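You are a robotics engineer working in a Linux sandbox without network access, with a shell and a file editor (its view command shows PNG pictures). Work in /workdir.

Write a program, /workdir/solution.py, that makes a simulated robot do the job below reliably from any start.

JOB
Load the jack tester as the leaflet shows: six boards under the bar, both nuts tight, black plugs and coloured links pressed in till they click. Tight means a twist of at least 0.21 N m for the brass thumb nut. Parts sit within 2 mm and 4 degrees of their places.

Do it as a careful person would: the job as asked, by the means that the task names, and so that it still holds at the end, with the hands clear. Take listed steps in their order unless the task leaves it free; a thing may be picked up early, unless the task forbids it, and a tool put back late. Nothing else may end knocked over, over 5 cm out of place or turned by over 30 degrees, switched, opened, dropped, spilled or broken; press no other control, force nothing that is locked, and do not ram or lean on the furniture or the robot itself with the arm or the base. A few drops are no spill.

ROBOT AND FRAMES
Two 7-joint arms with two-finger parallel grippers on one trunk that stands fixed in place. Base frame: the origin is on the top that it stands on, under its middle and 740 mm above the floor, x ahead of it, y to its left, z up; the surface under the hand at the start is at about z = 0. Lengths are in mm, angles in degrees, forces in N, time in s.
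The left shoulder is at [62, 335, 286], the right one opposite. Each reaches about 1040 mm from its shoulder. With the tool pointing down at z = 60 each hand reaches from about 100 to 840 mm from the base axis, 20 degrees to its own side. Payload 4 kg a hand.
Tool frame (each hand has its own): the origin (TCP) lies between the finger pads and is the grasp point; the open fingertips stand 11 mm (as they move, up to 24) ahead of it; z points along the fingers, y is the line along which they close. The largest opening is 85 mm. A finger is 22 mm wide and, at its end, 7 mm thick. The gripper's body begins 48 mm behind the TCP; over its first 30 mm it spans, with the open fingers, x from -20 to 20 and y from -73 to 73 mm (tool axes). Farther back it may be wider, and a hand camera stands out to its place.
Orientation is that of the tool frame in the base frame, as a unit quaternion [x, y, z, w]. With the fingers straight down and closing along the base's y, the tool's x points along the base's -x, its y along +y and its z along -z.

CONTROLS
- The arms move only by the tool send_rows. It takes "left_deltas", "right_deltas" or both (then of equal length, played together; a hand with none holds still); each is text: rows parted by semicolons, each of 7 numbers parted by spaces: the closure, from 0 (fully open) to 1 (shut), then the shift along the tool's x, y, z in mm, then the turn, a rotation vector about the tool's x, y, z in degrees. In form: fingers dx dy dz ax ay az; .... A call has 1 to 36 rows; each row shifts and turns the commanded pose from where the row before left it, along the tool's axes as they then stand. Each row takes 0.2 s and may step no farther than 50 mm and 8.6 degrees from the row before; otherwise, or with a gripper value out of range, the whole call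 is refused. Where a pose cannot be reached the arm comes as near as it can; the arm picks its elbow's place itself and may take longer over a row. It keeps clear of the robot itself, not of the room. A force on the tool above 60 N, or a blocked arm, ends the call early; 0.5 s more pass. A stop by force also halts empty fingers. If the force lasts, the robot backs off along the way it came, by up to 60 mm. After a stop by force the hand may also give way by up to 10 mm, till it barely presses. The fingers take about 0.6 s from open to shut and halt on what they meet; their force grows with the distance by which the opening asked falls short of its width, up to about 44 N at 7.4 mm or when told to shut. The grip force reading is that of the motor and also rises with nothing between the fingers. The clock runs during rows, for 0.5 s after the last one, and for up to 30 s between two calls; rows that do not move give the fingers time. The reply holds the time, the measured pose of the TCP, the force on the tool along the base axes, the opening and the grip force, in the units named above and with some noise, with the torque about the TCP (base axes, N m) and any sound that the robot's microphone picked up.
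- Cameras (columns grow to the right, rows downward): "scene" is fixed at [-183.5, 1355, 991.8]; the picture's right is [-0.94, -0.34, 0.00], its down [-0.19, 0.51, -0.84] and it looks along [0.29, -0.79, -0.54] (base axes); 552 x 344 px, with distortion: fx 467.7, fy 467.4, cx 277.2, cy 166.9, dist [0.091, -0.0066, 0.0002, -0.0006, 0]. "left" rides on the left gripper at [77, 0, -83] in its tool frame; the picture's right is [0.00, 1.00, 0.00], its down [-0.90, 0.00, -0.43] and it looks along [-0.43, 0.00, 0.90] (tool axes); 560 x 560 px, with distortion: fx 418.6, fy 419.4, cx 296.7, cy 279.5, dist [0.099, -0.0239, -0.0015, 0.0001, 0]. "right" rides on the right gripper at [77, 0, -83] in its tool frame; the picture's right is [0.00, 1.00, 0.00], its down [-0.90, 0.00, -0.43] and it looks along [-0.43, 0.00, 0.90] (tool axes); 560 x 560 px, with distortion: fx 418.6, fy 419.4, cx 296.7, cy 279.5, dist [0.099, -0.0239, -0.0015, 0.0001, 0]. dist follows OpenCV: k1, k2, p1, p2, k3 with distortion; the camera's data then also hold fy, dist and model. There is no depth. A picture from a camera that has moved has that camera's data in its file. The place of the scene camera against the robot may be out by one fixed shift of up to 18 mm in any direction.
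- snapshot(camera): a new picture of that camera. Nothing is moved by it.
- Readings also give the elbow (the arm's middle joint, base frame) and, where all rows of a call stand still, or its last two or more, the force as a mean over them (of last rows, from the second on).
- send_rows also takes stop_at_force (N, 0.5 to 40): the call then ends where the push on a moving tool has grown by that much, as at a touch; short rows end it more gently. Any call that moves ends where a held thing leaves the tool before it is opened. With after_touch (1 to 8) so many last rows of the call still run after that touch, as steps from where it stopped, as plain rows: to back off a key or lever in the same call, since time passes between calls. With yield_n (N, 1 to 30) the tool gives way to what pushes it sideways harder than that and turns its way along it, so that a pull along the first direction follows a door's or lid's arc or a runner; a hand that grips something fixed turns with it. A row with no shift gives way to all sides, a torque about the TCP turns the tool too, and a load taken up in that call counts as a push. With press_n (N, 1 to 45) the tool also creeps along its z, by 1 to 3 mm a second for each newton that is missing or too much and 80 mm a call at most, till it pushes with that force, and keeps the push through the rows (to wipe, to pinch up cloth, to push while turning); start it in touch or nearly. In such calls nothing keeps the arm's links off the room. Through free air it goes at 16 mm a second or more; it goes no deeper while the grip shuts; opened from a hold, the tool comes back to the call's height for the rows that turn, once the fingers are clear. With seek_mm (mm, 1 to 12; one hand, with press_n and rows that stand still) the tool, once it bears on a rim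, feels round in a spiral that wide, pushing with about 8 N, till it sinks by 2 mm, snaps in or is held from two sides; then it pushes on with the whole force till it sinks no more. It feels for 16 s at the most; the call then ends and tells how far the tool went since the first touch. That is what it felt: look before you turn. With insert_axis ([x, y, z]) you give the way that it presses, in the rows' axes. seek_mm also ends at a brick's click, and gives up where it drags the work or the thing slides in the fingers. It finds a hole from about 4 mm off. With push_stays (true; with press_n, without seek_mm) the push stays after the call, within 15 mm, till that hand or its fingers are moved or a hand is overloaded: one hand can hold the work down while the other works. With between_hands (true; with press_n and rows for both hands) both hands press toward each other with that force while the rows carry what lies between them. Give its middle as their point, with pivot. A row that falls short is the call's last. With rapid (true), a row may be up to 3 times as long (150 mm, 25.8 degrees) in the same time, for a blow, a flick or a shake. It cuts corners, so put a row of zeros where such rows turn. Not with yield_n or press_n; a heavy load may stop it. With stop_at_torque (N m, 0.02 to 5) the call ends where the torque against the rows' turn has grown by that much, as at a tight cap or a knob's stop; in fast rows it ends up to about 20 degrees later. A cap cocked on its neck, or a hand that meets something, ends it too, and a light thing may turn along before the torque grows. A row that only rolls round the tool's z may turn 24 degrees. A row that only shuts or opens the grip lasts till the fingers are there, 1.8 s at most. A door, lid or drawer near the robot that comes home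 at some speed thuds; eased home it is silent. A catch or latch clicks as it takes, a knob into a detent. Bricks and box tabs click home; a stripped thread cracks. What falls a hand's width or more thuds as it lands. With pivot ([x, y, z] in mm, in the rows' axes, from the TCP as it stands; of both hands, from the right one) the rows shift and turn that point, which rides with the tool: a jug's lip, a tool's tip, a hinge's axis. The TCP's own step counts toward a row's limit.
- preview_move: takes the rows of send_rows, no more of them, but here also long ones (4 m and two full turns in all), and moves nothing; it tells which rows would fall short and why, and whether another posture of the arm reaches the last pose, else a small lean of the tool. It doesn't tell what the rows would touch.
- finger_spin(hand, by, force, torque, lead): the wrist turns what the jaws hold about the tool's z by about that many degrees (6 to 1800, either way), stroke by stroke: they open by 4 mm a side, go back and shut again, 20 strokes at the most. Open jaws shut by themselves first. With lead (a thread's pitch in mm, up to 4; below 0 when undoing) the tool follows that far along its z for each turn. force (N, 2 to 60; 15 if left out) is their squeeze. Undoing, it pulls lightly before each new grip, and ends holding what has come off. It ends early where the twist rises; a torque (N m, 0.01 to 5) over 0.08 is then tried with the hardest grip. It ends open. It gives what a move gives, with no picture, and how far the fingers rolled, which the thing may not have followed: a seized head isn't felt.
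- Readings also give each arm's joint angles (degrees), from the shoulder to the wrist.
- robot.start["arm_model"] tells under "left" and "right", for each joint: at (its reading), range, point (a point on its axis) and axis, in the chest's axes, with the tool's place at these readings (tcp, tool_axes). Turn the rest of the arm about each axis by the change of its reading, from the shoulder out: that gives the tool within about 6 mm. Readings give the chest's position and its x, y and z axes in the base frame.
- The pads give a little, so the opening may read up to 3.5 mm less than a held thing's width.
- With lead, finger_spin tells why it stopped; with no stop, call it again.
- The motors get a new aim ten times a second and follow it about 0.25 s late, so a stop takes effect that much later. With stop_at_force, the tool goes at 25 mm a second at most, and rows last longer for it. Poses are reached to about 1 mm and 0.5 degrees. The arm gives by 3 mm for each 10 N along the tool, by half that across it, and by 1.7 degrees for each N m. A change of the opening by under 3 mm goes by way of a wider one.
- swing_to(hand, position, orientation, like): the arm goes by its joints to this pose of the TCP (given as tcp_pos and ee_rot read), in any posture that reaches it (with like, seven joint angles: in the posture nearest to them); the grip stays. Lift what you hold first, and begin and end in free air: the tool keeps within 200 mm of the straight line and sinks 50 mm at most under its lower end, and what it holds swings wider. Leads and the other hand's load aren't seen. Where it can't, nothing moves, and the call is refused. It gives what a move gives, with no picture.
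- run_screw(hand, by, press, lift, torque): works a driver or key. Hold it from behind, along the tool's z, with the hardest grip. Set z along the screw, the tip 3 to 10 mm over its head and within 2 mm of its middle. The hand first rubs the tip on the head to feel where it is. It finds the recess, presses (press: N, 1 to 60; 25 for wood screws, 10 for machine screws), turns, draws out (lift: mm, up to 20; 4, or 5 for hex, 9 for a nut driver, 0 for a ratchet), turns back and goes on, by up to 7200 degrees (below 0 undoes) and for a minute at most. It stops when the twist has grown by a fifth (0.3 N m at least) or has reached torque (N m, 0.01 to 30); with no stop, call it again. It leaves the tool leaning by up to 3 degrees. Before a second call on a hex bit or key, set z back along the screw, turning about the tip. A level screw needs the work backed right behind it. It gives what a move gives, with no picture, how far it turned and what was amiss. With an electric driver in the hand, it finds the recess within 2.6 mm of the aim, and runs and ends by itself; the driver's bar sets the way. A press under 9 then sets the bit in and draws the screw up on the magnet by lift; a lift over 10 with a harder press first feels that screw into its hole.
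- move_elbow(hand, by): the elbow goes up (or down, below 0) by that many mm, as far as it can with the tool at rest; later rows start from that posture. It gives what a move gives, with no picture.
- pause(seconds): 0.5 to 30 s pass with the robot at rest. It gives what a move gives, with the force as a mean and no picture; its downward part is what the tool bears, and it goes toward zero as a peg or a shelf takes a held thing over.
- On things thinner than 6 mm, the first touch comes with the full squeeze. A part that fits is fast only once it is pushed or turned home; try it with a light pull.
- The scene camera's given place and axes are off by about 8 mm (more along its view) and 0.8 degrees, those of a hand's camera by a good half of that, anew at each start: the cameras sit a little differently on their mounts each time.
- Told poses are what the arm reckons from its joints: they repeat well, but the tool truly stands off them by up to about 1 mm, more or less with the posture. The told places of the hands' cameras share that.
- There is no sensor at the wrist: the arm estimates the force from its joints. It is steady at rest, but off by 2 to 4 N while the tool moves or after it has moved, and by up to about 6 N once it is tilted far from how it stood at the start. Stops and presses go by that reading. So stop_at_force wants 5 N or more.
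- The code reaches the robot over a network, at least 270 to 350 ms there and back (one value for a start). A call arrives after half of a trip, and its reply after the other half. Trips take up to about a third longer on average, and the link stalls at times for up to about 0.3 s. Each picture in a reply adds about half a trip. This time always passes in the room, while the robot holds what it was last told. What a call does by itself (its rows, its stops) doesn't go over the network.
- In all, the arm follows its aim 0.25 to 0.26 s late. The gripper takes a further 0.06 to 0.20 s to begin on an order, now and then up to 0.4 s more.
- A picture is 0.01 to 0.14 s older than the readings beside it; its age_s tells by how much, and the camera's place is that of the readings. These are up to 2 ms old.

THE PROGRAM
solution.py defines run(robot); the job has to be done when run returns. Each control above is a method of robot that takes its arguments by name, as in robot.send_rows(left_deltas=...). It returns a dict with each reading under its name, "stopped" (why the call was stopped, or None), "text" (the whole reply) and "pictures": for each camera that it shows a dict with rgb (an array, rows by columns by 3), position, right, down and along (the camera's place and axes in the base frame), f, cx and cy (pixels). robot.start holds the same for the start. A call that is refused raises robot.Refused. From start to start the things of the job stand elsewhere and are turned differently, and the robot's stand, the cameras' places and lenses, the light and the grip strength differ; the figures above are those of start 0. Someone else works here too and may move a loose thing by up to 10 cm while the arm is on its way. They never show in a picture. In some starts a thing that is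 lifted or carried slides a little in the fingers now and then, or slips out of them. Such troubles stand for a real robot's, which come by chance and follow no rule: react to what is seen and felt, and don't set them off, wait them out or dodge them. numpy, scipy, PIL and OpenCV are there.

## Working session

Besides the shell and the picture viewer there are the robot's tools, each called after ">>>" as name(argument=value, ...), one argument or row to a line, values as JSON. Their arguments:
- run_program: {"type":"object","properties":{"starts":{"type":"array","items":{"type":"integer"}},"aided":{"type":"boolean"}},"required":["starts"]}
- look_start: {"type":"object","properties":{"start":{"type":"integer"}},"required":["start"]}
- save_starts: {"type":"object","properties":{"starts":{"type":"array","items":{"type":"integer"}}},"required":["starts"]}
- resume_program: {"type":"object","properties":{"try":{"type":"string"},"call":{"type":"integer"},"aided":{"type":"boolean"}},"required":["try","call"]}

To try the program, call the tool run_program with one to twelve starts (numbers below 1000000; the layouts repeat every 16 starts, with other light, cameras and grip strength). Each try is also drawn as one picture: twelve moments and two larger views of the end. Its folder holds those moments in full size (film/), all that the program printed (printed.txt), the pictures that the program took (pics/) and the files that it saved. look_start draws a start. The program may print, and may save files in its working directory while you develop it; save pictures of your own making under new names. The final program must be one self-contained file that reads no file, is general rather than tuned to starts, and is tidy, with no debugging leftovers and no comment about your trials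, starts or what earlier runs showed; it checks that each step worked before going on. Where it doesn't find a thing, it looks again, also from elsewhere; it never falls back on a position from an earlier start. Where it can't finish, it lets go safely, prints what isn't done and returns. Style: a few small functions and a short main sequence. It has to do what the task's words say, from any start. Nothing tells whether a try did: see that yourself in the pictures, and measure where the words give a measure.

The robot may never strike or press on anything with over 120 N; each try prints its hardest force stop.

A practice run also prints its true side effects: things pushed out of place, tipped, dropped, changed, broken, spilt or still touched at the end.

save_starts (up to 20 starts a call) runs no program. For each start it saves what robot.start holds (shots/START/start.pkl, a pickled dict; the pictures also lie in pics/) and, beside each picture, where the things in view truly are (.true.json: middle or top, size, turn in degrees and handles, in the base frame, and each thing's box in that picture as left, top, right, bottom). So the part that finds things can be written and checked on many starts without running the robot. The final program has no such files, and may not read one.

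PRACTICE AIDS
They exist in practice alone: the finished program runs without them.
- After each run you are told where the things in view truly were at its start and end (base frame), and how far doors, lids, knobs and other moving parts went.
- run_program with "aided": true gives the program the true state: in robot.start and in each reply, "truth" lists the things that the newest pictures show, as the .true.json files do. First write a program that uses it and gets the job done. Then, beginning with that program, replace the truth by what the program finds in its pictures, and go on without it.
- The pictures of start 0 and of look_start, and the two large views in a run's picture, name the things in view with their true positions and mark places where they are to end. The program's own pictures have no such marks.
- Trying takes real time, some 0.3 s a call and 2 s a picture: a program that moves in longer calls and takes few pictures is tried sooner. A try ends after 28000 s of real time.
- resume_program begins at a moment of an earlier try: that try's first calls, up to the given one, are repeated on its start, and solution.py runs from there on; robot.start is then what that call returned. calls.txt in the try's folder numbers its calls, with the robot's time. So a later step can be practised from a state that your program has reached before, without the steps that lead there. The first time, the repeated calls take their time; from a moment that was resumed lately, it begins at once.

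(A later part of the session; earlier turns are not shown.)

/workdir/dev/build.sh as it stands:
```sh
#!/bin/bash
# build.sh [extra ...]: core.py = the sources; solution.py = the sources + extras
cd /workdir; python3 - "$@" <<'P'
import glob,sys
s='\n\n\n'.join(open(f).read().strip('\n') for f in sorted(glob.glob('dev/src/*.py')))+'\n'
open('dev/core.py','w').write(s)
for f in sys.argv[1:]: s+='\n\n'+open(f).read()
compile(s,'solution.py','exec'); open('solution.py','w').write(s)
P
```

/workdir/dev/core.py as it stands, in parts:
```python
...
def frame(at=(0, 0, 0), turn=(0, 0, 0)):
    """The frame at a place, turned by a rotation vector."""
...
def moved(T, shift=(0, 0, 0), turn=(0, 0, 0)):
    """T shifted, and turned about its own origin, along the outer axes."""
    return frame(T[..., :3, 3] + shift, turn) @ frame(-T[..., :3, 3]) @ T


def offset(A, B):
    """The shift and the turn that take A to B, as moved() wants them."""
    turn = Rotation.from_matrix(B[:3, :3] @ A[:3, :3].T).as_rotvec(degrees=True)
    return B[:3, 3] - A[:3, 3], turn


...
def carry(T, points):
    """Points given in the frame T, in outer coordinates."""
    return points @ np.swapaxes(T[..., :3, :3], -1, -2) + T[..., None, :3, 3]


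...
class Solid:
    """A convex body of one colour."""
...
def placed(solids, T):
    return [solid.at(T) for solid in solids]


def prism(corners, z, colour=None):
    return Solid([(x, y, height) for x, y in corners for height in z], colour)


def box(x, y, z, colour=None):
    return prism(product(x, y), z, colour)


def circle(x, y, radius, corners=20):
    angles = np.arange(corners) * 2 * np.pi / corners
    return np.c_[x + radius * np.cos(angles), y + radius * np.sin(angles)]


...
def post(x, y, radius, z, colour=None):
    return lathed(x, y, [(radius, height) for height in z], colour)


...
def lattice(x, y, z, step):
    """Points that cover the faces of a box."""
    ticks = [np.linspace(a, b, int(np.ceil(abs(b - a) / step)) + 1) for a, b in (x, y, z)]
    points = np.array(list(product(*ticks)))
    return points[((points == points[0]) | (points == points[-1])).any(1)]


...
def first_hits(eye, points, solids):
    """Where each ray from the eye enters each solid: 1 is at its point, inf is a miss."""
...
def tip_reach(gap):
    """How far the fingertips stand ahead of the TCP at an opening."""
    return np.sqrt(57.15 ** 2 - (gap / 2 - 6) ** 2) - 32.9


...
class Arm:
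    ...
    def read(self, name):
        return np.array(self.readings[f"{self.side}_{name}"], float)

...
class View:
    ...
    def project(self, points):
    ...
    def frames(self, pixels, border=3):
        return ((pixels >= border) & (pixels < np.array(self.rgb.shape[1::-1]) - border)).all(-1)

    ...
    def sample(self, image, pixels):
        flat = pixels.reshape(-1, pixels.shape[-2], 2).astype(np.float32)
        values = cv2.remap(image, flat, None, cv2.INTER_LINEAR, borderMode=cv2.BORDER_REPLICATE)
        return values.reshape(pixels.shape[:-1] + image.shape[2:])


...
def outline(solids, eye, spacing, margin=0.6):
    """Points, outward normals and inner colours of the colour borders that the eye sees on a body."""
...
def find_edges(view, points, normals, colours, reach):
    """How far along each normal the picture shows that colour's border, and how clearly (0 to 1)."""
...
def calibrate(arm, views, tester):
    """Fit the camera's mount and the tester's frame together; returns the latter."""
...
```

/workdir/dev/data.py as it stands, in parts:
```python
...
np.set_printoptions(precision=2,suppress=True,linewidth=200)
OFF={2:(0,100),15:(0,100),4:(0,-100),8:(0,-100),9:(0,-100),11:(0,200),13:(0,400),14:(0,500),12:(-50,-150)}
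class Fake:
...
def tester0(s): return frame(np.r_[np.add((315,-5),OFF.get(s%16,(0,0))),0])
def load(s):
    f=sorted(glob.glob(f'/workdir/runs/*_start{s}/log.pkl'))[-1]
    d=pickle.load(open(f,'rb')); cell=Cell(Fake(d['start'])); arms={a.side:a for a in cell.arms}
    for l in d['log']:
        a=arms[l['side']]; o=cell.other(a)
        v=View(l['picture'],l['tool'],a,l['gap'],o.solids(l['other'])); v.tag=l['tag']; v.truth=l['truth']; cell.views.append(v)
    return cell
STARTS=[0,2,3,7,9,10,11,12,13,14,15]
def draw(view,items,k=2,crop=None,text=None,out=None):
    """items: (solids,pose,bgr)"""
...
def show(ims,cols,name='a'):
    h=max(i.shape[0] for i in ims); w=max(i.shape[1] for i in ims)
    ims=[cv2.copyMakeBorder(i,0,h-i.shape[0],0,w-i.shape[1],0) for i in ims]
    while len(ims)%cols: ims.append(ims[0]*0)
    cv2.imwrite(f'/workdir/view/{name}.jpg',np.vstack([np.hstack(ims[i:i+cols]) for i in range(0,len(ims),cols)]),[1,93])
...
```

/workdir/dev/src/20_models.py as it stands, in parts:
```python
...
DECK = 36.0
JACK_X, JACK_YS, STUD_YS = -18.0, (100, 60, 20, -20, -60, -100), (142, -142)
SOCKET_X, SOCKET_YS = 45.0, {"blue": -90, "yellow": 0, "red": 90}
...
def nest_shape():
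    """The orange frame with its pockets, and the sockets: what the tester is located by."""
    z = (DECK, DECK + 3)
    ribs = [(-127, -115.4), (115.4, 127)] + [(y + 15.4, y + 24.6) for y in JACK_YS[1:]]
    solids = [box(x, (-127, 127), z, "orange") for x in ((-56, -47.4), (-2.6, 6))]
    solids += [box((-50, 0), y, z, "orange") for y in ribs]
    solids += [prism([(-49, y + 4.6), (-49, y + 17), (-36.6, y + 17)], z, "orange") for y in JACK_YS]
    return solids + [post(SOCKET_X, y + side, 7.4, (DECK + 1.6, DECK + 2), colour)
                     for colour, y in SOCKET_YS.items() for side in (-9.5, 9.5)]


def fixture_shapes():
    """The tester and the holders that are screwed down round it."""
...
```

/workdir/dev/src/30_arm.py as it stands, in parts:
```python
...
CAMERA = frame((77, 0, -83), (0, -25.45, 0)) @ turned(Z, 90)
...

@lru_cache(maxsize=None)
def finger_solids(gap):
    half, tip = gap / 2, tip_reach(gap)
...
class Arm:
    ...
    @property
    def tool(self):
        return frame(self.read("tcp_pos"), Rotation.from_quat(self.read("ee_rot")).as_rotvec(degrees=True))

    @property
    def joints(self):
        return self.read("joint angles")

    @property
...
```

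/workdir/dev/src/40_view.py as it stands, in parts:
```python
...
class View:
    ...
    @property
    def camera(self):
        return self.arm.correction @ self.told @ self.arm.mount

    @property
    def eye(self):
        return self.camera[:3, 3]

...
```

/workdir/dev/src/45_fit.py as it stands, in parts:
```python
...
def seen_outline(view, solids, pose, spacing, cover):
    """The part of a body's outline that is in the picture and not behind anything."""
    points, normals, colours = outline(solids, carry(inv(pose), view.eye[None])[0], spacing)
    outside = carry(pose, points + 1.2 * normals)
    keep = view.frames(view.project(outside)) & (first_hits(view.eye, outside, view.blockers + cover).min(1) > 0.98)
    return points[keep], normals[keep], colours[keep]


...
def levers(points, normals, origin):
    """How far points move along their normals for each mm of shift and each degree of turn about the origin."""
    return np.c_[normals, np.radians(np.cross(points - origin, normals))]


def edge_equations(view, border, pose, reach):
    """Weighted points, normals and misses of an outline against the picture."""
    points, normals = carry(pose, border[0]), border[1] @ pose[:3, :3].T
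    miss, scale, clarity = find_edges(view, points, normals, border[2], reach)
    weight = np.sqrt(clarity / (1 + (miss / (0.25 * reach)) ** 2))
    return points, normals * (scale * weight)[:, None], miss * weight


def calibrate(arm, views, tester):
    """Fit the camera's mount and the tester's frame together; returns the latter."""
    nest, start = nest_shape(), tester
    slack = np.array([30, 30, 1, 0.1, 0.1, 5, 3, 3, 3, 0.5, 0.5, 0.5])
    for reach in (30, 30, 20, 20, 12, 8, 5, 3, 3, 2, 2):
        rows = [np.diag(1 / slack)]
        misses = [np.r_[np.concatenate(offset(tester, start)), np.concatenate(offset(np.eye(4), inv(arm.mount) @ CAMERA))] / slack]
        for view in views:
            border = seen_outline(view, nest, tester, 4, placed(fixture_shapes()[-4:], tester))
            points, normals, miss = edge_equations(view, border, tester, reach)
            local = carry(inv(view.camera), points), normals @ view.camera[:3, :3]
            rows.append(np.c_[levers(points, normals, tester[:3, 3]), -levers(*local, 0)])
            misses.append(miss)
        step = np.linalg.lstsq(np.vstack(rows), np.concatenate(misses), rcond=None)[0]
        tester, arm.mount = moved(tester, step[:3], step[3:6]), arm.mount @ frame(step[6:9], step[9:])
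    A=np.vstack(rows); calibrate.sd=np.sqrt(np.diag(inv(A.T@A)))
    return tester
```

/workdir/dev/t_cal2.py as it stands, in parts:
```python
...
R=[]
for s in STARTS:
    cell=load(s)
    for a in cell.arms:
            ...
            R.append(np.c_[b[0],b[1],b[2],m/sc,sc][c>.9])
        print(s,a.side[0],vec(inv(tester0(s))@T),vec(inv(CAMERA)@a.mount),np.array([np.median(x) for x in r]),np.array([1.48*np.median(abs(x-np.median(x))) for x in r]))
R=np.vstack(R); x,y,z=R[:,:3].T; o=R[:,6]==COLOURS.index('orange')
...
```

```bash
cd /workdir && grep tester runs/007_start11/trace.txt; python3 - <<'P'
s=open('dev/src/20_models.py').read()
a=s.index('    z = (DECK, DECK + 3)'); b=s.index('    return solids + [post(SOCKET_X')
s=s[:a]+'''    z = (DECK + 0.3, DECK + 2.3)
    ribs = [(-126.3, -115.4), (115.4, 126.3)] + [(y + 15.4, y + 24.6) for y in JACK_YS[1:]]
    solids = [box(x, (-126.3, 126.3), z, "orange") for x in ((-57.3, -48.4), (-3.6, 5.3))]
    solids += [box((-50, 0), y, z, "orange") for y in ribs]
    solids += [prism([(-50, y + 4.6), (-50, y + 17), (-37.6, y + 17)], z, "orange") for y in JACK_YS]
'''+s[b:]
s=s.replace('7.4, (DECK + 1.6','7.5, (DECK + 1.6')
open('dev/src/20_models.py','w').write(s)
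s=open('dev/t_cal2.py').read()
s=s.replace('x+56)','x+57.3)').replace('x-6)','x-5.3)').replace('47.4','48.4').replace('x+2.6','x+3.6').replace('127)','126.3)').replace('in STARTS:','in STARTS:\n    if s==11: continue')
s=s.replace("        print(s,a","""            for sol in ([post(-18,y,4,(64.9,65),'steel') for y in STUD_YS],[post(-18,y,9,(45.9,46),'steel') for y in STUD_YS]): pass
            if s in (0,2):
              for y in STUD_YS:
                c=carry(T,np.array([[-19,y,50]]))[0]
                if v.frames(v.project(c),30): ims.append(draw(v,[([post(-19,y,4,(46,65),'steel'),post(-19,y,9,(36,46),'pin')],T,(0,255,0))],6,(c,22),out=260))
        print(s,a""").replace("R=[]","R=[];ims=[]")+"show(ims[:10],5)\n"
open('dev/t_cal2.py','w').write(s)
P
dev/build.sh && cd dev && python3 t_cal2.py
```

```text
      # tester [321. 299.   0.]
0 l [-0.04  0.07 -0.09 -0.06 -0.03  0.16] [ 0.16 -0.64 -3.38  0.15  0.05 -0.28] [ 0.13 -0.04  0.17] [0.37 0.38 0.32]
0 r [ 0.05  0.38  0.06  0.03  0.04 -0.36] [-0.95  2.51  5.52 -0.19  0.05  0.41] [ 0.13  0.06 -0.  ] [0.33 0.27 0.32]
2 l [ 0.07  0.01 -1.4   0.04 -0.06 -0.66] [-1.17 -0.5   0.91  0.1   0.15  0.34] [0.03 0.1  0.08] [0.29 0.44 0.35]
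2 r [-0.2   0.41 -0.12  0.04  0.05 -0.05] [-2.87 -5.87 -1.06 -0.01 -0.42  0.07] [0.1  0.06 0.1 ] [0.29 0.32 0.35]
3 l [ 0.08 -0.19  0.82 -0.07 -0.06  0.  ] [-5.73  3.48  0.96  0.03  0.16  0.53] [ 0.16  0.02 -0.  ] [0.4  0.3  0.33]
3 r [ 0.06  0.29  0.43 -0.03 -0.1   0.36] [-1.28  0.55  2.25  0.28 -0.06  0.03] [0.14 0.15 0.08] [0.35 0.24 0.33]
7 l [ 0.3  -0.08 -0.74  0.03 -0.05  0.27] [-0.35 -0.93 -4.52  0.08  0.07 -0.29] [0.13 0.03 0.02] [0.42 0.31 0.28]
7 r [-0.05  0.8  -0.46  0.06 -0.09  0.18] [-1.51 -1.69  3.21 -0.23  0.42 -0.18] [0.18 0.09 0.08] [0.35 0.26 0.36]
9 l [ 0.45 -1.01 -0.51 -0.09 -0.13 -0.32] [-4.14 -1.89  4.54  0.13 -0.16  0.32] [-0.01  0.16 -0.04] [0.37 0.33 0.3 ]
9 r [ 0.23 -0.05  0.08 -0.03 -0.05  0.36] [ 1.72 -0.9  10.92  0.09  0.25 -0.73] [ 0.13  0.11 -0.03] [0.32 0.47 0.37]
10 l [-0.03  0.03  0.22  0.02 -0.04 -0.41] [ 0.27  5.65 -1.1  -0.52  0.41  0.27] [0.19 0.11 0.07] [0.36 0.32 0.39]
10 r [-0.47  0.13  0.33  0.02  0.12 -0.31] [ 5.3   0.04  6.14 -0.17  0.27 -0.17] [ 0.12 -0.06 -0.02] [0.33 0.41 0.31]
12 l [ 0.55  0.33 -0.46  0.07 -0.1  -0.33] [ 2.41  0.36 -1.85 -0.27 -0.06 -0.04] [ 0.18  0.04 -0.05] [0.35 0.3  0.36]
12 r [ 0.03  0.66 -0.47  0.07 -0.01  0.15] [-1.64 -2.33 -8.76  0.2  -0.   -0.16] [0.19 0.15 0.03] [0.23 0.23 0.39]
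13 l [-0.28 -0.24 -0.8  -0.08 -0.01  0.1 ] [ 4.2   4.24  5.23  0.09  0.25 -0.34] [0.18 0.11 0.07] [0.33 0.25 0.35]
13 r [-0.85  1.26 -0.2   0.03  0.02 -0.19] [-1.2   4.23  3.11 -0.42 -0.66  0.26] [0.06 0.14 0.03] [0.24 0.34 0.46]
14 l [-0.1  -0.16 -0.23 -0.06 -0.05  0.07] [-3.01 -2.16 -3.59  0.05  0.02  0.38] [0.1  0.04 0.14] [0.28 0.35 0.25]
14 r [ 0.58 -0.19 -0.14 -0.05 -0.13  0.38] [ 1.62  5.4  -8.36 -0.05  0.27 -0.59] [0.09 0.05 0.08] [0.25 0.33 0.32]
15 l [-1.    0.26  0.55  0.04 -0.02  0.94] [-4.4  -0.72 -0.85 -0.33  0.4  -0.88] [0.13 0.1  0.03] [0.38 0.3  0.46]
15 r [-0.39 -0.14  0.59 -0.06  0.01 -0.09] [-4.48 -2.53 -7.12 -0.06  0.05 -0.23] [0.16 0.03 0.17] [0.37 0.33 0.29]
x-56 0 1610 [-0.05  0.28] 0.13 1 1671 [0.11 0.06] 0.14
x6 0 1587 [0.19 0.83] 0.17 1 1894 [0.01 0.1 ] 0.18
x-47 0 966 [-0.07 -0.52] 0.12 1 805 [ 0.04 -0.56] 0.1
x-2.6 0 1397 [-0.   -0.51] 0.1 1 1075 [-0.04 -0.15] 0.13
y127 1 621 [-0.12  0.63] 0.18
y-127 1 638 [-0.08  0.56] 0.19
y+15 0 1742 [ 0.01 -0.16] 0.12 1 1191 [-0.  -0.1] 0.14
y-15 0 2058 [ 0.03 -0.12] 0.13 1 1563 [ 0.06 -0.2 ] 0.14
diag 0 556 [ 0.08 -0.19] 0.11 1 412 [-0.02 -0.12] 0.18
red 0 594 [ 0.05 -0.02  0.07  0.08] 0.17 1 627 [0.12 0.   0.01 0.05] 0.17
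yellow 0 646 [ 0.16 -0.31  0.12 -0.03] 0.22 1 571 [ 0.14  0.14 -0.01  0.01] 0.17
blue 0 559 [ 0.04  0.12  0.08 -0.03] 0.18 1 564 [-0.03  0.22 -0.01 -0.03] 0.15
```

View /workdir/view/a.jpg

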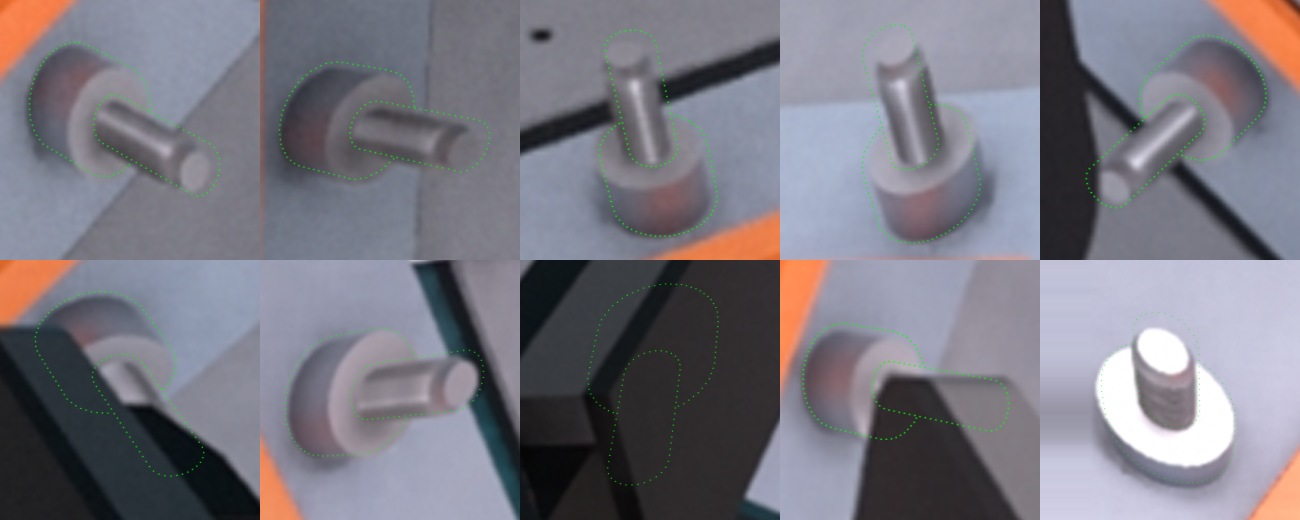

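```bash
cd /workdir && sed -i 's/11:(0,200)/11:(0,300)/' dev/data.py && cat > dev/t_fing.py <<'P'
from data import *
tip=tip_reach(85)
pads=[box((-11,11),(s*42.6,s*42.7),(tip-37,tip),"black") for s in (1,-1)]
R=[];ims=[]
for s in STARTS:
    cell=load(s)
    for a in cell.arms:
        vs=[v for v in cell.views if v.tag=='cal' and v.arm is a]
        T=calibrate(a,vs,tester0(s)); r=[]
        for v in vs:
            b=outline(pads,a.mount[:3,3],1.5); m,sc,c=find_edges(v,carry(v.told,b[0]),b[1]@v.told[:3,:3].T,b[2],8)
            r.append(np.c_[b[0],m/sc][c>.9])
        r=np.vstack(r); x,y,z,m=r.T
        row=[np.median(m[k&(y*sg>0)]) for sg in(1,-1) for k in (x>10.99,x<-10.99,z>tip-.01,z<tip-36.99)]
        R.append(row); print(s,a.side[0],np.array(row))
        if s in(2,12) and a.side=='left': ims.append(draw(vs[0],[(pads,vs[0].told,(0,255,0))],2)[680:])
print(tip,np.nanmedian(R,0),np.nanstd(R,0))
show(ims,1)
P
cd dev && python3 t_fing.py 2>/dev/null | tail -12
```

```text
10 r [ 0.47  0.67 -0.24   nan  0.84 -0.02 -0.64   nan]
11 l [ 1.32 -0.37 -0.23   nan  1.12  0.13 -0.12   nan]
11 r [ 0.98  0.21  0.18  1.32  1.2  -0.03 -0.25   nan]
12 l [ 1.25  0.02 -0.08  1.3   1.39 -0.34  0.08  1.21]
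12 r [ 1.45 -0.32 -0.01  1.32  1.04  0.16  0.29  0.96]
13 l [ 1.53 -0.54 -0.54   nan  0.3   0.79  0.63  0.65]
13 r [ 1.4  -0.19  0.54  0.54  1.82 -0.76  0.22  0.87]
14 l [ 1.66 -0.55 -0.58   nan  0.79  0.45  0.43  0.98]
14 r [ 1.55 -0.62 -0.43  0.43  0.53  0.69  0.3   0.98]
15 l [ 1.92 -1.07 -0.42   nan  1.47  0.04 -0.59   nan]
15 r [ 1.14  0.04 -0.21   nan  1.28 -0.04 -0.26   nan]
11.075817218102955 [ 1.29 -0.18 -0.19  0.99  1.12  0.04 -0.09  0.97] [0.4  0.47 0.4  0.44 0.35 0.51 0.37 0.57]
```

View /workdir/view/a.jpg

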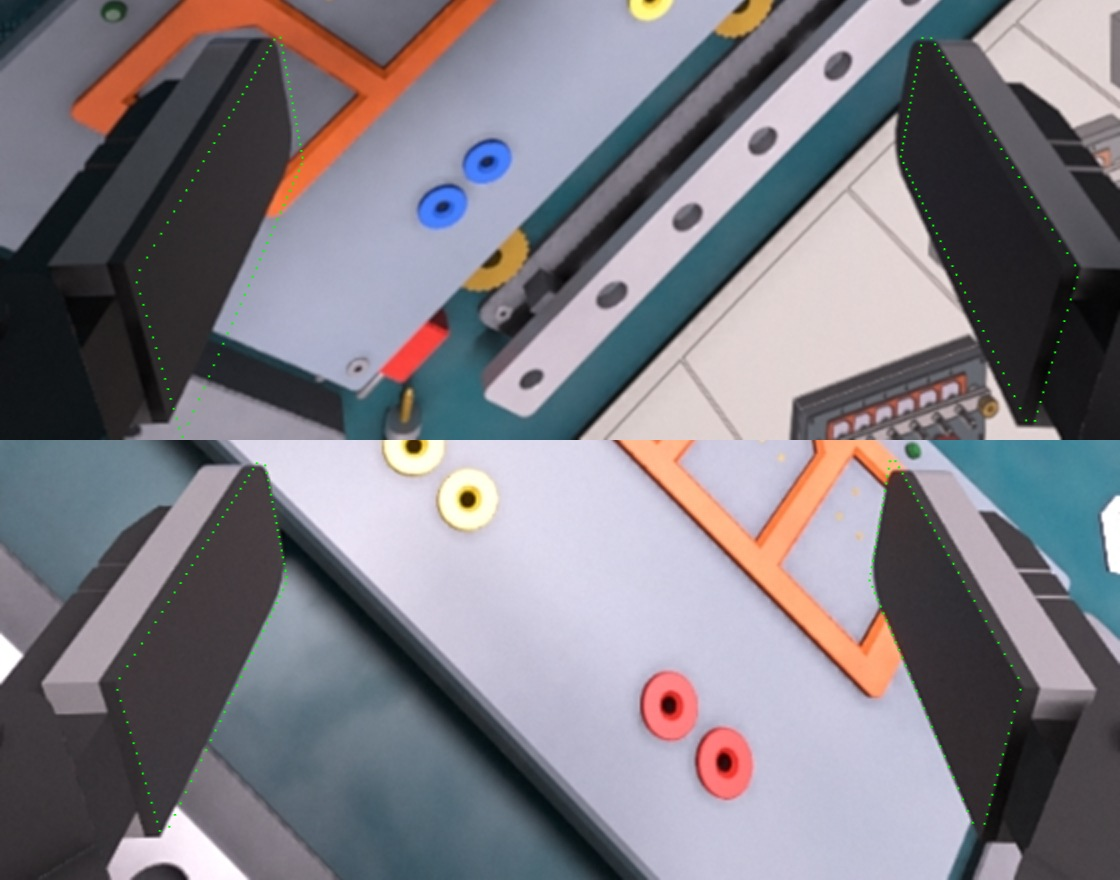

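```bash
cd /workdir && python3 - <<'P'
s=open('dev/src/45_fit.py').read()
a=s.index('def calibrate')
s=s[:a]+'''def calibrate(arm, views, tester):
    """Fit the camera's mount to the nest and the open fingers; returns where this arm finds the tester."""
    nest, pads, start = nest_shape(), pad_shape(), tester
    slack = np.array([30, 30, 1, 0.03, 0.03, 5, 3, 3, 3, 0.3, 0.3, 0.3])
    for reach in (30, 30, 20, 12, 8, 5, 3, 3, 2, 2):
        rows = [np.diag(1 / slack)]
        misses = [np.concatenate(offset(tester, start) + offset(np.eye(4), inv(arm.mount) @ CAMERA)) / slack]
        for view, on_bench in product(views, (1, 0)):
            border = seen_outline(view, nest, tester, 6, []) if on_bench else outline(pads, arm.mount[:3, 3], 1)
            points, normals, miss = edge_equations(view, border, tester if on_bench else view.tool, reach)
            local = carry(inv(view.camera), points), normals @ view.camera[:3, :3]
            rows.append(np.c_[on_bench * levers(points, normals, tester[:3, 3]), -levers(*local, 0)])
            misses.append(miss)
        step = np.linalg.lstsq(np.vstack(rows), np.concatenate(misses), rcond=None)[0]
        tester, arm.mount = moved(tester, step[:3], step[3:6]), arm.mount @ frame(step[6:9], step[9:])
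    return tester
'''
open('dev/src/45_fit.py','w').write(s)
s=open('dev/src/30_arm.py').read()
s=s.replace('''@lru_cache(maxsize=None)
def finger_solids''','''def pad_shape():
    """The rubber pads of the open fingers."""
    corners = [(x * side, z) for side in (1, -1) for x, z in ((11, -26.8), (11, 9.6), (9.6, 11))]
    return [Solid([(x, side * y, z) for x, z in corners for y in (42.6, 44)], "black") for side in (1, -1)]


@lru_cache(maxsize=None)
def finger_solids''')
open('dev/src/30_arm.py','w').write(s)
s=open('dev/src/40_view.py').read()
s=s.replace('''    def camera(self):
        return self.arm.correction @ self.told @ self.arm.mount
''','''    def tool(self):
        return self.arm.correction @ self.told

    @property
    def camera(self):
        return self.tool @ self.arm.mount
''')
open('dev/src/40_view.py','w').write(s)
s=open('dev/t_fing.py').read()
s=s.replace('pads=[box((-11,11),(s*42.6,s*42.7),(tip-37,tip),"black") for s in (1,-1)]','pads=pad_shape();tip=11;V=[]').replace('b[2],8)','b[2],3)').replace("print(s,a.side[0],np.array(row))","V.append(np.r_[vec(inv(tester0(s))@T),vec(inv(CAMERA)@a.mount)]);print(s,a.side[0],V[-1])")+"print(np.mean(V,0));print(np.std(V,0))"
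open('dev/t_fing.py','w').write(s)
P
dev/build.sh; cd dev && python3 t_fing.py 2>/dev/null
```

```text
0 l [ 0.06  0.11  0.02 -0.02  0.    0.03  0.01  0.18 -3.55  0.3   0.09 -0.13]
0 r [ 0.1   0.41  0.14  0.   -0.   -0.03 -1.21  2.12  5.33 -0.3   0.12  0.1 ]
2 l [-0.04  0.2  -0.52 -0.    0.   -0.   -0.    1.42 -0.    0.55 -0.02 -0.24]
2 r [ 0.27  0.27  0.09  0.01  0.01  0.01 -1.83 -3.84 -1.12  0.37 -0.65  0.04]
3 l [-0.07 -0.22  0.7  -0.02 -0.01  0.04 -5.9   2.96  1.15 -0.06  0.19  0.5 ]
3 r [ 0.01  0.29  0.31 -0.   -0.01  0.09 -1.21  1.06  2.46  0.42 -0.08  0.29]
7 l [ 0.43  0.09 -0.37  0.01 -0.01  0.03  0.28 -0.86 -4.92  0.04 -0.02 -0.08]
7 r [-0.05  0.51  0.1   0.01 -0.    0.03 -2.24 -0.68  2.61 -0.05  0.52 -0.03]
9 l [ 0.45 -0.69 -0.2  -0.01 -0.01  0.17 -4.31 -0.82  4.16  0.35 -0.05 -0.11]
9 r [ 0.18 -0.05  0.03  0.01 -0.    0.07  1.82 -0.42 10.99  0.22  0.23 -0.45]
10 l [-0.14  0.02  0.06  0.01  0.   -0.01 -0.32  6.06 -1.09 -0.4   0.52 -0.11]
10 r [-0.5  -1.29  3.3  -0.01 -0.01  0.84  1.03 -5.16  2.47 -1.55  0.89 -1.43]
11 l [ 1.91  1.69 -1.14  0.    0.02 -0.03 -1.56  3.7   2.32  1.55 -1.02 -0.36]
11 r [-0.03 -0.64  0.    0.01 -0.    0.05  4.4  -1.47 -4.35 -0.55 -0.08  0.08]
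12 l [ 0.52  0.46 -0.35  0.02 -0.    0.12  1.85  1.22 -2.16 -0.08  0.08 -0.44]
12 r [ 0.    0.51  0.06  0.02  0.    0.03 -1.75 -1.48 -9.39  0.38 -0.04 -0.08]
13 l [-0.73 -1.29  2.09 -0.02 -0.    0.07  1.86  2.63  2.18 -0.24  0.39 -0.29]
13 r [-0.35  0.77  0.19  0.02 -0.    0.11 -1.12  6.24  2.22 -0.12 -0.65  0.04]
14 l [-0.23 -0.23 -0.02 -0.01 -0.01  0.08 -3.87 -1.75 -3.69  0.14  0.18  0.37]
14 r [ 0.42 -0.33 -0.09 -0.01 -0.01  0.05  1.1   5.43 -8.54 -0.06  0.35 -0.25]
15 l [-1.05  0.28  0.18  0.01  0.   -0.08 -3.51  0.46  0.18  0.    0.23  0.07]
15 r [ 0.24  0.37 -0.43  0.01  0.01 -0.6  -2.67 -1.08 -5.1   0.33 -0.14  0.16]
11 [ 0.    0.02 -0.09 -0.02  0.01  0.02 -0.09 -0.04] [0.05 0.11 0.22 0.04 0.15 0.1  0.16 0.07]
[ 0.06  0.06  0.19  0.   -0.    0.05 -0.87  0.72 -0.36  0.06  0.05 -0.11]
[0.55 0.65 0.89 0.01 0.01 0.23 2.35 2.89 4.59 0.54 0.41 0.38]
```

```bash
cd /workdir && sed -i 's/for reach in (30, 30, 20, 12, 8, 5, 3, 3, 2, 2):/for reach in (30, 30, 20, 12, 8, 6, 5, 5, 3, 3, 2, 2):/; s/product(views, (1, 0)):/product(views, (1, 0) if reach < 6 else (1,)):/' dev/src/45_fit.py && dev/build.sh; cd dev && python3 t_fing.py 2>/dev/null | tail -15
cat > t_col.py <<'P'
from data import *
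CAL={};S={}
def add(k,s,v,pts,g):
    pts=np.array(pts,float).reshape(-1,3); u=v.project(pts); ok=v.frames(u)&(first_hits(v.eye,pts,v.blockers+fx).min(1)>.98)
    if ok.any(): S.setdefault(k,[]).append(np.r_[np.median(v.sample(v.colours,u[ok]),0)*g,s,v.arm.side=='right'])
for s in STARTS:
    cell=load(s); fx=placed(fixture_shapes(),tester0(s))+cell.standing
    for a in cell.arms:
        vs=[v for v in cell.views if v.tag=='cal' and v.arm is a]
        T=calibrate(a,vs,tester0(s)); a.correction=tester0(s)@inv(T); CAL[s,a.side]=a.mount,a.correction; T=tester0(s)
        d=np.vstack([v.sample(v.colours,v.project(carry(T,lattice((15,30),(-100,100),(36,36),5)))) for v in vs]); d=d[d.max(1)<245]
        r=np.median(d/d[:,1:2],0); g=np.array([.975,1,1.12])/r; print(s,a.side[0],g,end=' ')
        for v in cell.views:
            if v.arm is not a: continue
            L=lambda *p:carry(T,np.array(p,float).reshape(-1,3))
            for y in(-100,0,100): add('deck',s,v,L(22,y,36),g); add('orange',s,v,L(-53,y,39),g)
            add('plate',s,v,L(50,-240,17),g); add('plate',s,v,L(90,260,6),g)
            for p in((-130,100),(-200,0),(0,450),(160,250),(150,-400)): add('table',s,v,L(*p,0),g)
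            for t in v.truth or []:
                c=np.array(t['centre']); n=t['name']; P=frame(c,(0,0,t['yaw']))
                if n=='jack board' and t['tilt']==0: add('white',s,v,carry(P,np.array([[11,-18,-8],[12,19,-8],[-12,19,-8],[-12,-8,-8]])),g)
                elif n=='black test plug' and t['tilt']==90: add('black',s,v,carry(P,np.array([[x,y,0] for x in(-4,-2,0,2,4) for y in(-5,-15)])),g); add('pin',s,v,carry(P,np.array([[0,14,0]])),g)
                elif 'thumb' in n: add('nut'+str(t['tilt']>10),s,v,np.c_[circle(c[0],c[1],7),np.full(20,c[2]+3)],g)
                elif 'link' in n and t['tilt']==0: add(n[:4]+'top',s,v,c+(0,0,19),g); add(n[:4]+'side',s,v,c+(0,0,0),g)
print()
pickle.dump(CAL,open('cal.pkl','wb'))
np.set_printoptions(precision=2)
for k,v in S.items():
    v=np.array(v); r,g,b=(v[:,:3]+6).T; q=(1,10,50,90,99)
    print('%-9s'%k,len(v),'G',np.percentile(g-6,q).round(),'r/g',np.percentile(np.log(r/g),q),'b/g',np.percentile(np.log(b/g),q))
P
python3 t_col.py
```

```text
10 l [-0.14  0.02  0.06  0.01  0.   -0.01 -0.32  6.06 -1.09 -0.4   0.52 -0.11]
10 r [-0.48  0.46  0.01  0.01  0.    0.08  5.06 -1.4   6.56 -0.46  0.38 -0.54]
11 l [ 0.03  0.23  0.04  0.03 -0.    0.14 -8.44 -4.72  2.52 -0.46  0.04  0.01]
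11 r [-0.03 -0.64  0.    0.01 -0.    0.05  4.4  -1.46 -4.35 -0.54 -0.08  0.08]
12 l [ 0.51  0.46 -0.35  0.02 -0.    0.12  1.86  1.22 -2.16 -0.08  0.08 -0.44]
12 r [ 0.    0.51  0.06  0.02  0.    0.04 -1.75 -1.48 -9.4   0.38 -0.04 -0.09]
13 l [-0.38 -0.47 -0.11 -0.02  0.    0.01  3.39  4.31  4.6   0.12  0.33 -0.26]
13 r [-0.53  1.04  0.02  0.02  0.    0.12 -1.14  5.99  2.78 -0.11 -0.64  0.02]
14 l [-0.23 -0.23 -0.02 -0.01 -0.01  0.08 -3.87 -1.75 -3.69  0.13  0.18  0.37]
14 r [ 0.42 -0.34 -0.09 -0.01 -0.01  0.05  1.1   5.43 -8.54 -0.06  0.35 -0.25]
15 l [-1.05  0.28  0.18  0.01  0.   -0.08 -3.52  0.46  0.18  0.    0.23  0.07]
15 r [-0.37 -0.03  0.38 -0.    0.   -0.09 -4.51 -2.58 -6.7  -0.04  0.08 -0.23]
11 [ 0.    0.02 -0.09 -0.02  0.01  0.02 -0.11 -0.04] [0.01 0.02 0.07 0.09 0.01 0.02 0.07 0.09]
[-0.06  0.1   0.01  0.   -0.    0.04 -1.09  0.4  -0.09 -0.01  0.09 -0.07]
[0.36 0.41 0.26 0.01 0.   0.06 3.27 3.11 4.96 0.29 0.26 0.25]
0 l [1.01 1.   1.  ] 0 r [1.03 1.   0.99] 2 l [0.98 1.   1.  ] 2 r [0.97 1.   1.02] 3 l [1.   1.   1.01] 3 r [1.04 1.   0.99] 7 l [0.99 1.   1.02] 7 r [1.01 1.   1.  ] 9 l [0.94 1.   1.05] 9 r [0.97 1.   1.  ] 10 l [1.01 1.   0.96] 10 r [1.02 1.   0.98] 11 l [0.95 1.   1.08] 11 r [0.92 1.   1.1 ] 12 l [0.97 1.   1.01] 12 r [0.99 1.   1.02] 13 l [1.02 1.   1.  ] 13 r [1.02 1.   0.99] 14 l [1.05 1.   0.92] 14 r [1.01 1.   0.95] 15 l [1.   1.   1.01] 15 r [0.92 1.   1.07] 
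deck      339 G [ 90. 126. 168. 216. 236.] r/g [-0.04 -0.03 -0.02 -0.    0.01] b/g [0.06 0.09 0.11 0.12 0.13]
orange    328 G [ 76. 104. 147. 191. 220.] r/g [0.14 0.27 0.5  0.73 0.76] b/g [-0.67 -0.54 -0.36 -0.21 -0.13]
plate     121 G [ 79. 106. 137. 170. 189.] r/g [0.01 0.02 0.02 0.03 0.03] b/g [0.06 0.07 0.08 0.09 0.11]
table     264 G [ 62.  84. 115. 157. 231.] r/g [-0.69 -0.63 -0.45 -0.18  0.08] b/g [-0.24  0.1   0.12  0.14  0.18]
white     342 G [144. 205. 244. 255. 255.] r/g [-0.06 -0.04  0.01  0.04  0.05] b/g [-0.08 -0.03  0.03  0.11  0.14]
nutFalse  103 G [ 96. 118. 169. 252. 255.] r/g [-0.06 -0.01  0.24  0.27  0.27] b/g [-0.86 -0.8  -0.75 -0.11  0.03]
nutTrue   39 G [ 64.  76.  98. 164. 192.] r/g [0.02 0.15 0.22 0.25 0.26] b/g [-0.88 -0.86 -0.79 -0.45 -0.05]
black     331 G [ 20.  38.  54.  81. 127.] r/g [-0.05  0.01  0.03  0.05  0.07] b/g [-0.12  0.05  0.07  0.09  0.13]
pin       306 G [ 43.  97. 135. 182. 223.] r/g [0.02 0.05 0.11 0.2  0.24] b/g [-0.75 -0.57 -0.37 -0.12  0.08]
red top   33 G [ 44.  57.  87. 121. 177.] r/g [0.29 0.66 1.02 1.28 1.41] b/g [-0.07 -0.05 -0.01  0.04  0.04]
red side  37 G [ 19.  22.  43. 119. 174.] r/g [0.3  0.68 1.09 1.29 1.39] b/g [-0.05 -0.01  0.02  0.05  0.11]
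bluetop   20 G [ 72. 105. 126. 157. 168.] r/g [-0.67 -0.66 -0.47 -0.14 -0.09] b/g [0.37 0.39 0.6  0.72 0.74]
blueside  21 G [ 30.  35.  49. 148. 162.] r/g [-0.93 -0.86 -0.74 -0.19 -0.07] b/g [0.36 0.42 0.67 0.75 0.79]
yelltop   35 G [161. 202. 242. 255. 255.] r/g [-0.04 -0.03  0.02  0.17  0.22] b/g [-1.61 -1.1  -0.56 -0.18 -0.01]
yellside  37 G [ 67.  71. 106. 243. 253.] r/g [-0.05  0.03  0.13  0.21  0.24] b/g [-1.72 -1.27 -0.98 -0.42 -0.04]
```

```bash
cd /workdir && python3 - <<'P'
import json,glob,sys,numpy as np
sys.path.insert(0,'dev'); from data import tester0
D={}
for s in range(16):
    o=tester0(s)[:3,3]
    for f in glob.glob(f'shots/{s}/pics/*.true.json'):
        j=json.load(open(f)); j=j['things'] if isinstance(j,dict) else j
        for t in j:
            if any(k in t['name'] for k in('jack board','clamp bar','thumb','plug')): continue
            c=t.get('centre') or t.get('top'); D.setdefault(t['name'],{}).setdefault((tuple((np.array(c)-o).astype(int).tolist()),t.get('yaw'),tuple(t['size'])),set()).add(s)
for k,v in D.items():
    print(k)
    if len(v)>20: continue
    for a,b in v.items(): print('   ',a,sorted(b))
P
```

```text
black push rivet
    ((55, -392, 12), -90.0, (13.0, 13.0, 19.0)) [0, 7]
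    ((55, -434, 12), -90.0, (13.0, 13.0, 19.0)) [0]
```

```bash
cd /workdir && python3 - <<'P'
import json,glob,sys,numpy as np,pickle
sys.path.insert(0,'dev'); from data import *
D={}
for s in STARTS:
    o=tester0(s)[:3,3]
    for v in load(s).views:
        for t in v.truth or []:
            if 'leaf' not in t['name']: continue
            c=t.get('centre') or t.get('top'); D.setdefault(t['name'],{}).setdefault((tuple((np.array(c)-o).astype(int).tolist()),t.get('yaw'),tuple(t['size'])),set()).add(s)
for k,v in D.items():
    print(k)
    for a,b in v.items(): print('   ',a,sorted(b))
CAL=pickle.load(open('dev/cal.pkl','rb'))
ims=[]
for s in (0,9,12,13):
    cell=load(s)
    for a in cell.arms: a.mount,a.correction=CAL[s,a.side]
    ims.append(draw(cell.views[0],[],1,text=str(s)))
show(ims,2)
P
```

```text
leaflet
    ((308, -19, 133), -90.0, (420.0, 193.0, 265.0)) [0]
    ((305, -11, 133), -90.0, (420.0, 193.0, 265.0)) [2]
    ((273, 89, 133), -89.0, (420.0, 193.0, 265.0)) [3]
    ((314, 0, 133), -90.0, (420.0, 193.0, 265.0)) [7]
    ((306, -5, 133), -91.0, (420.0, 193.0, 265.0)) [11]
```

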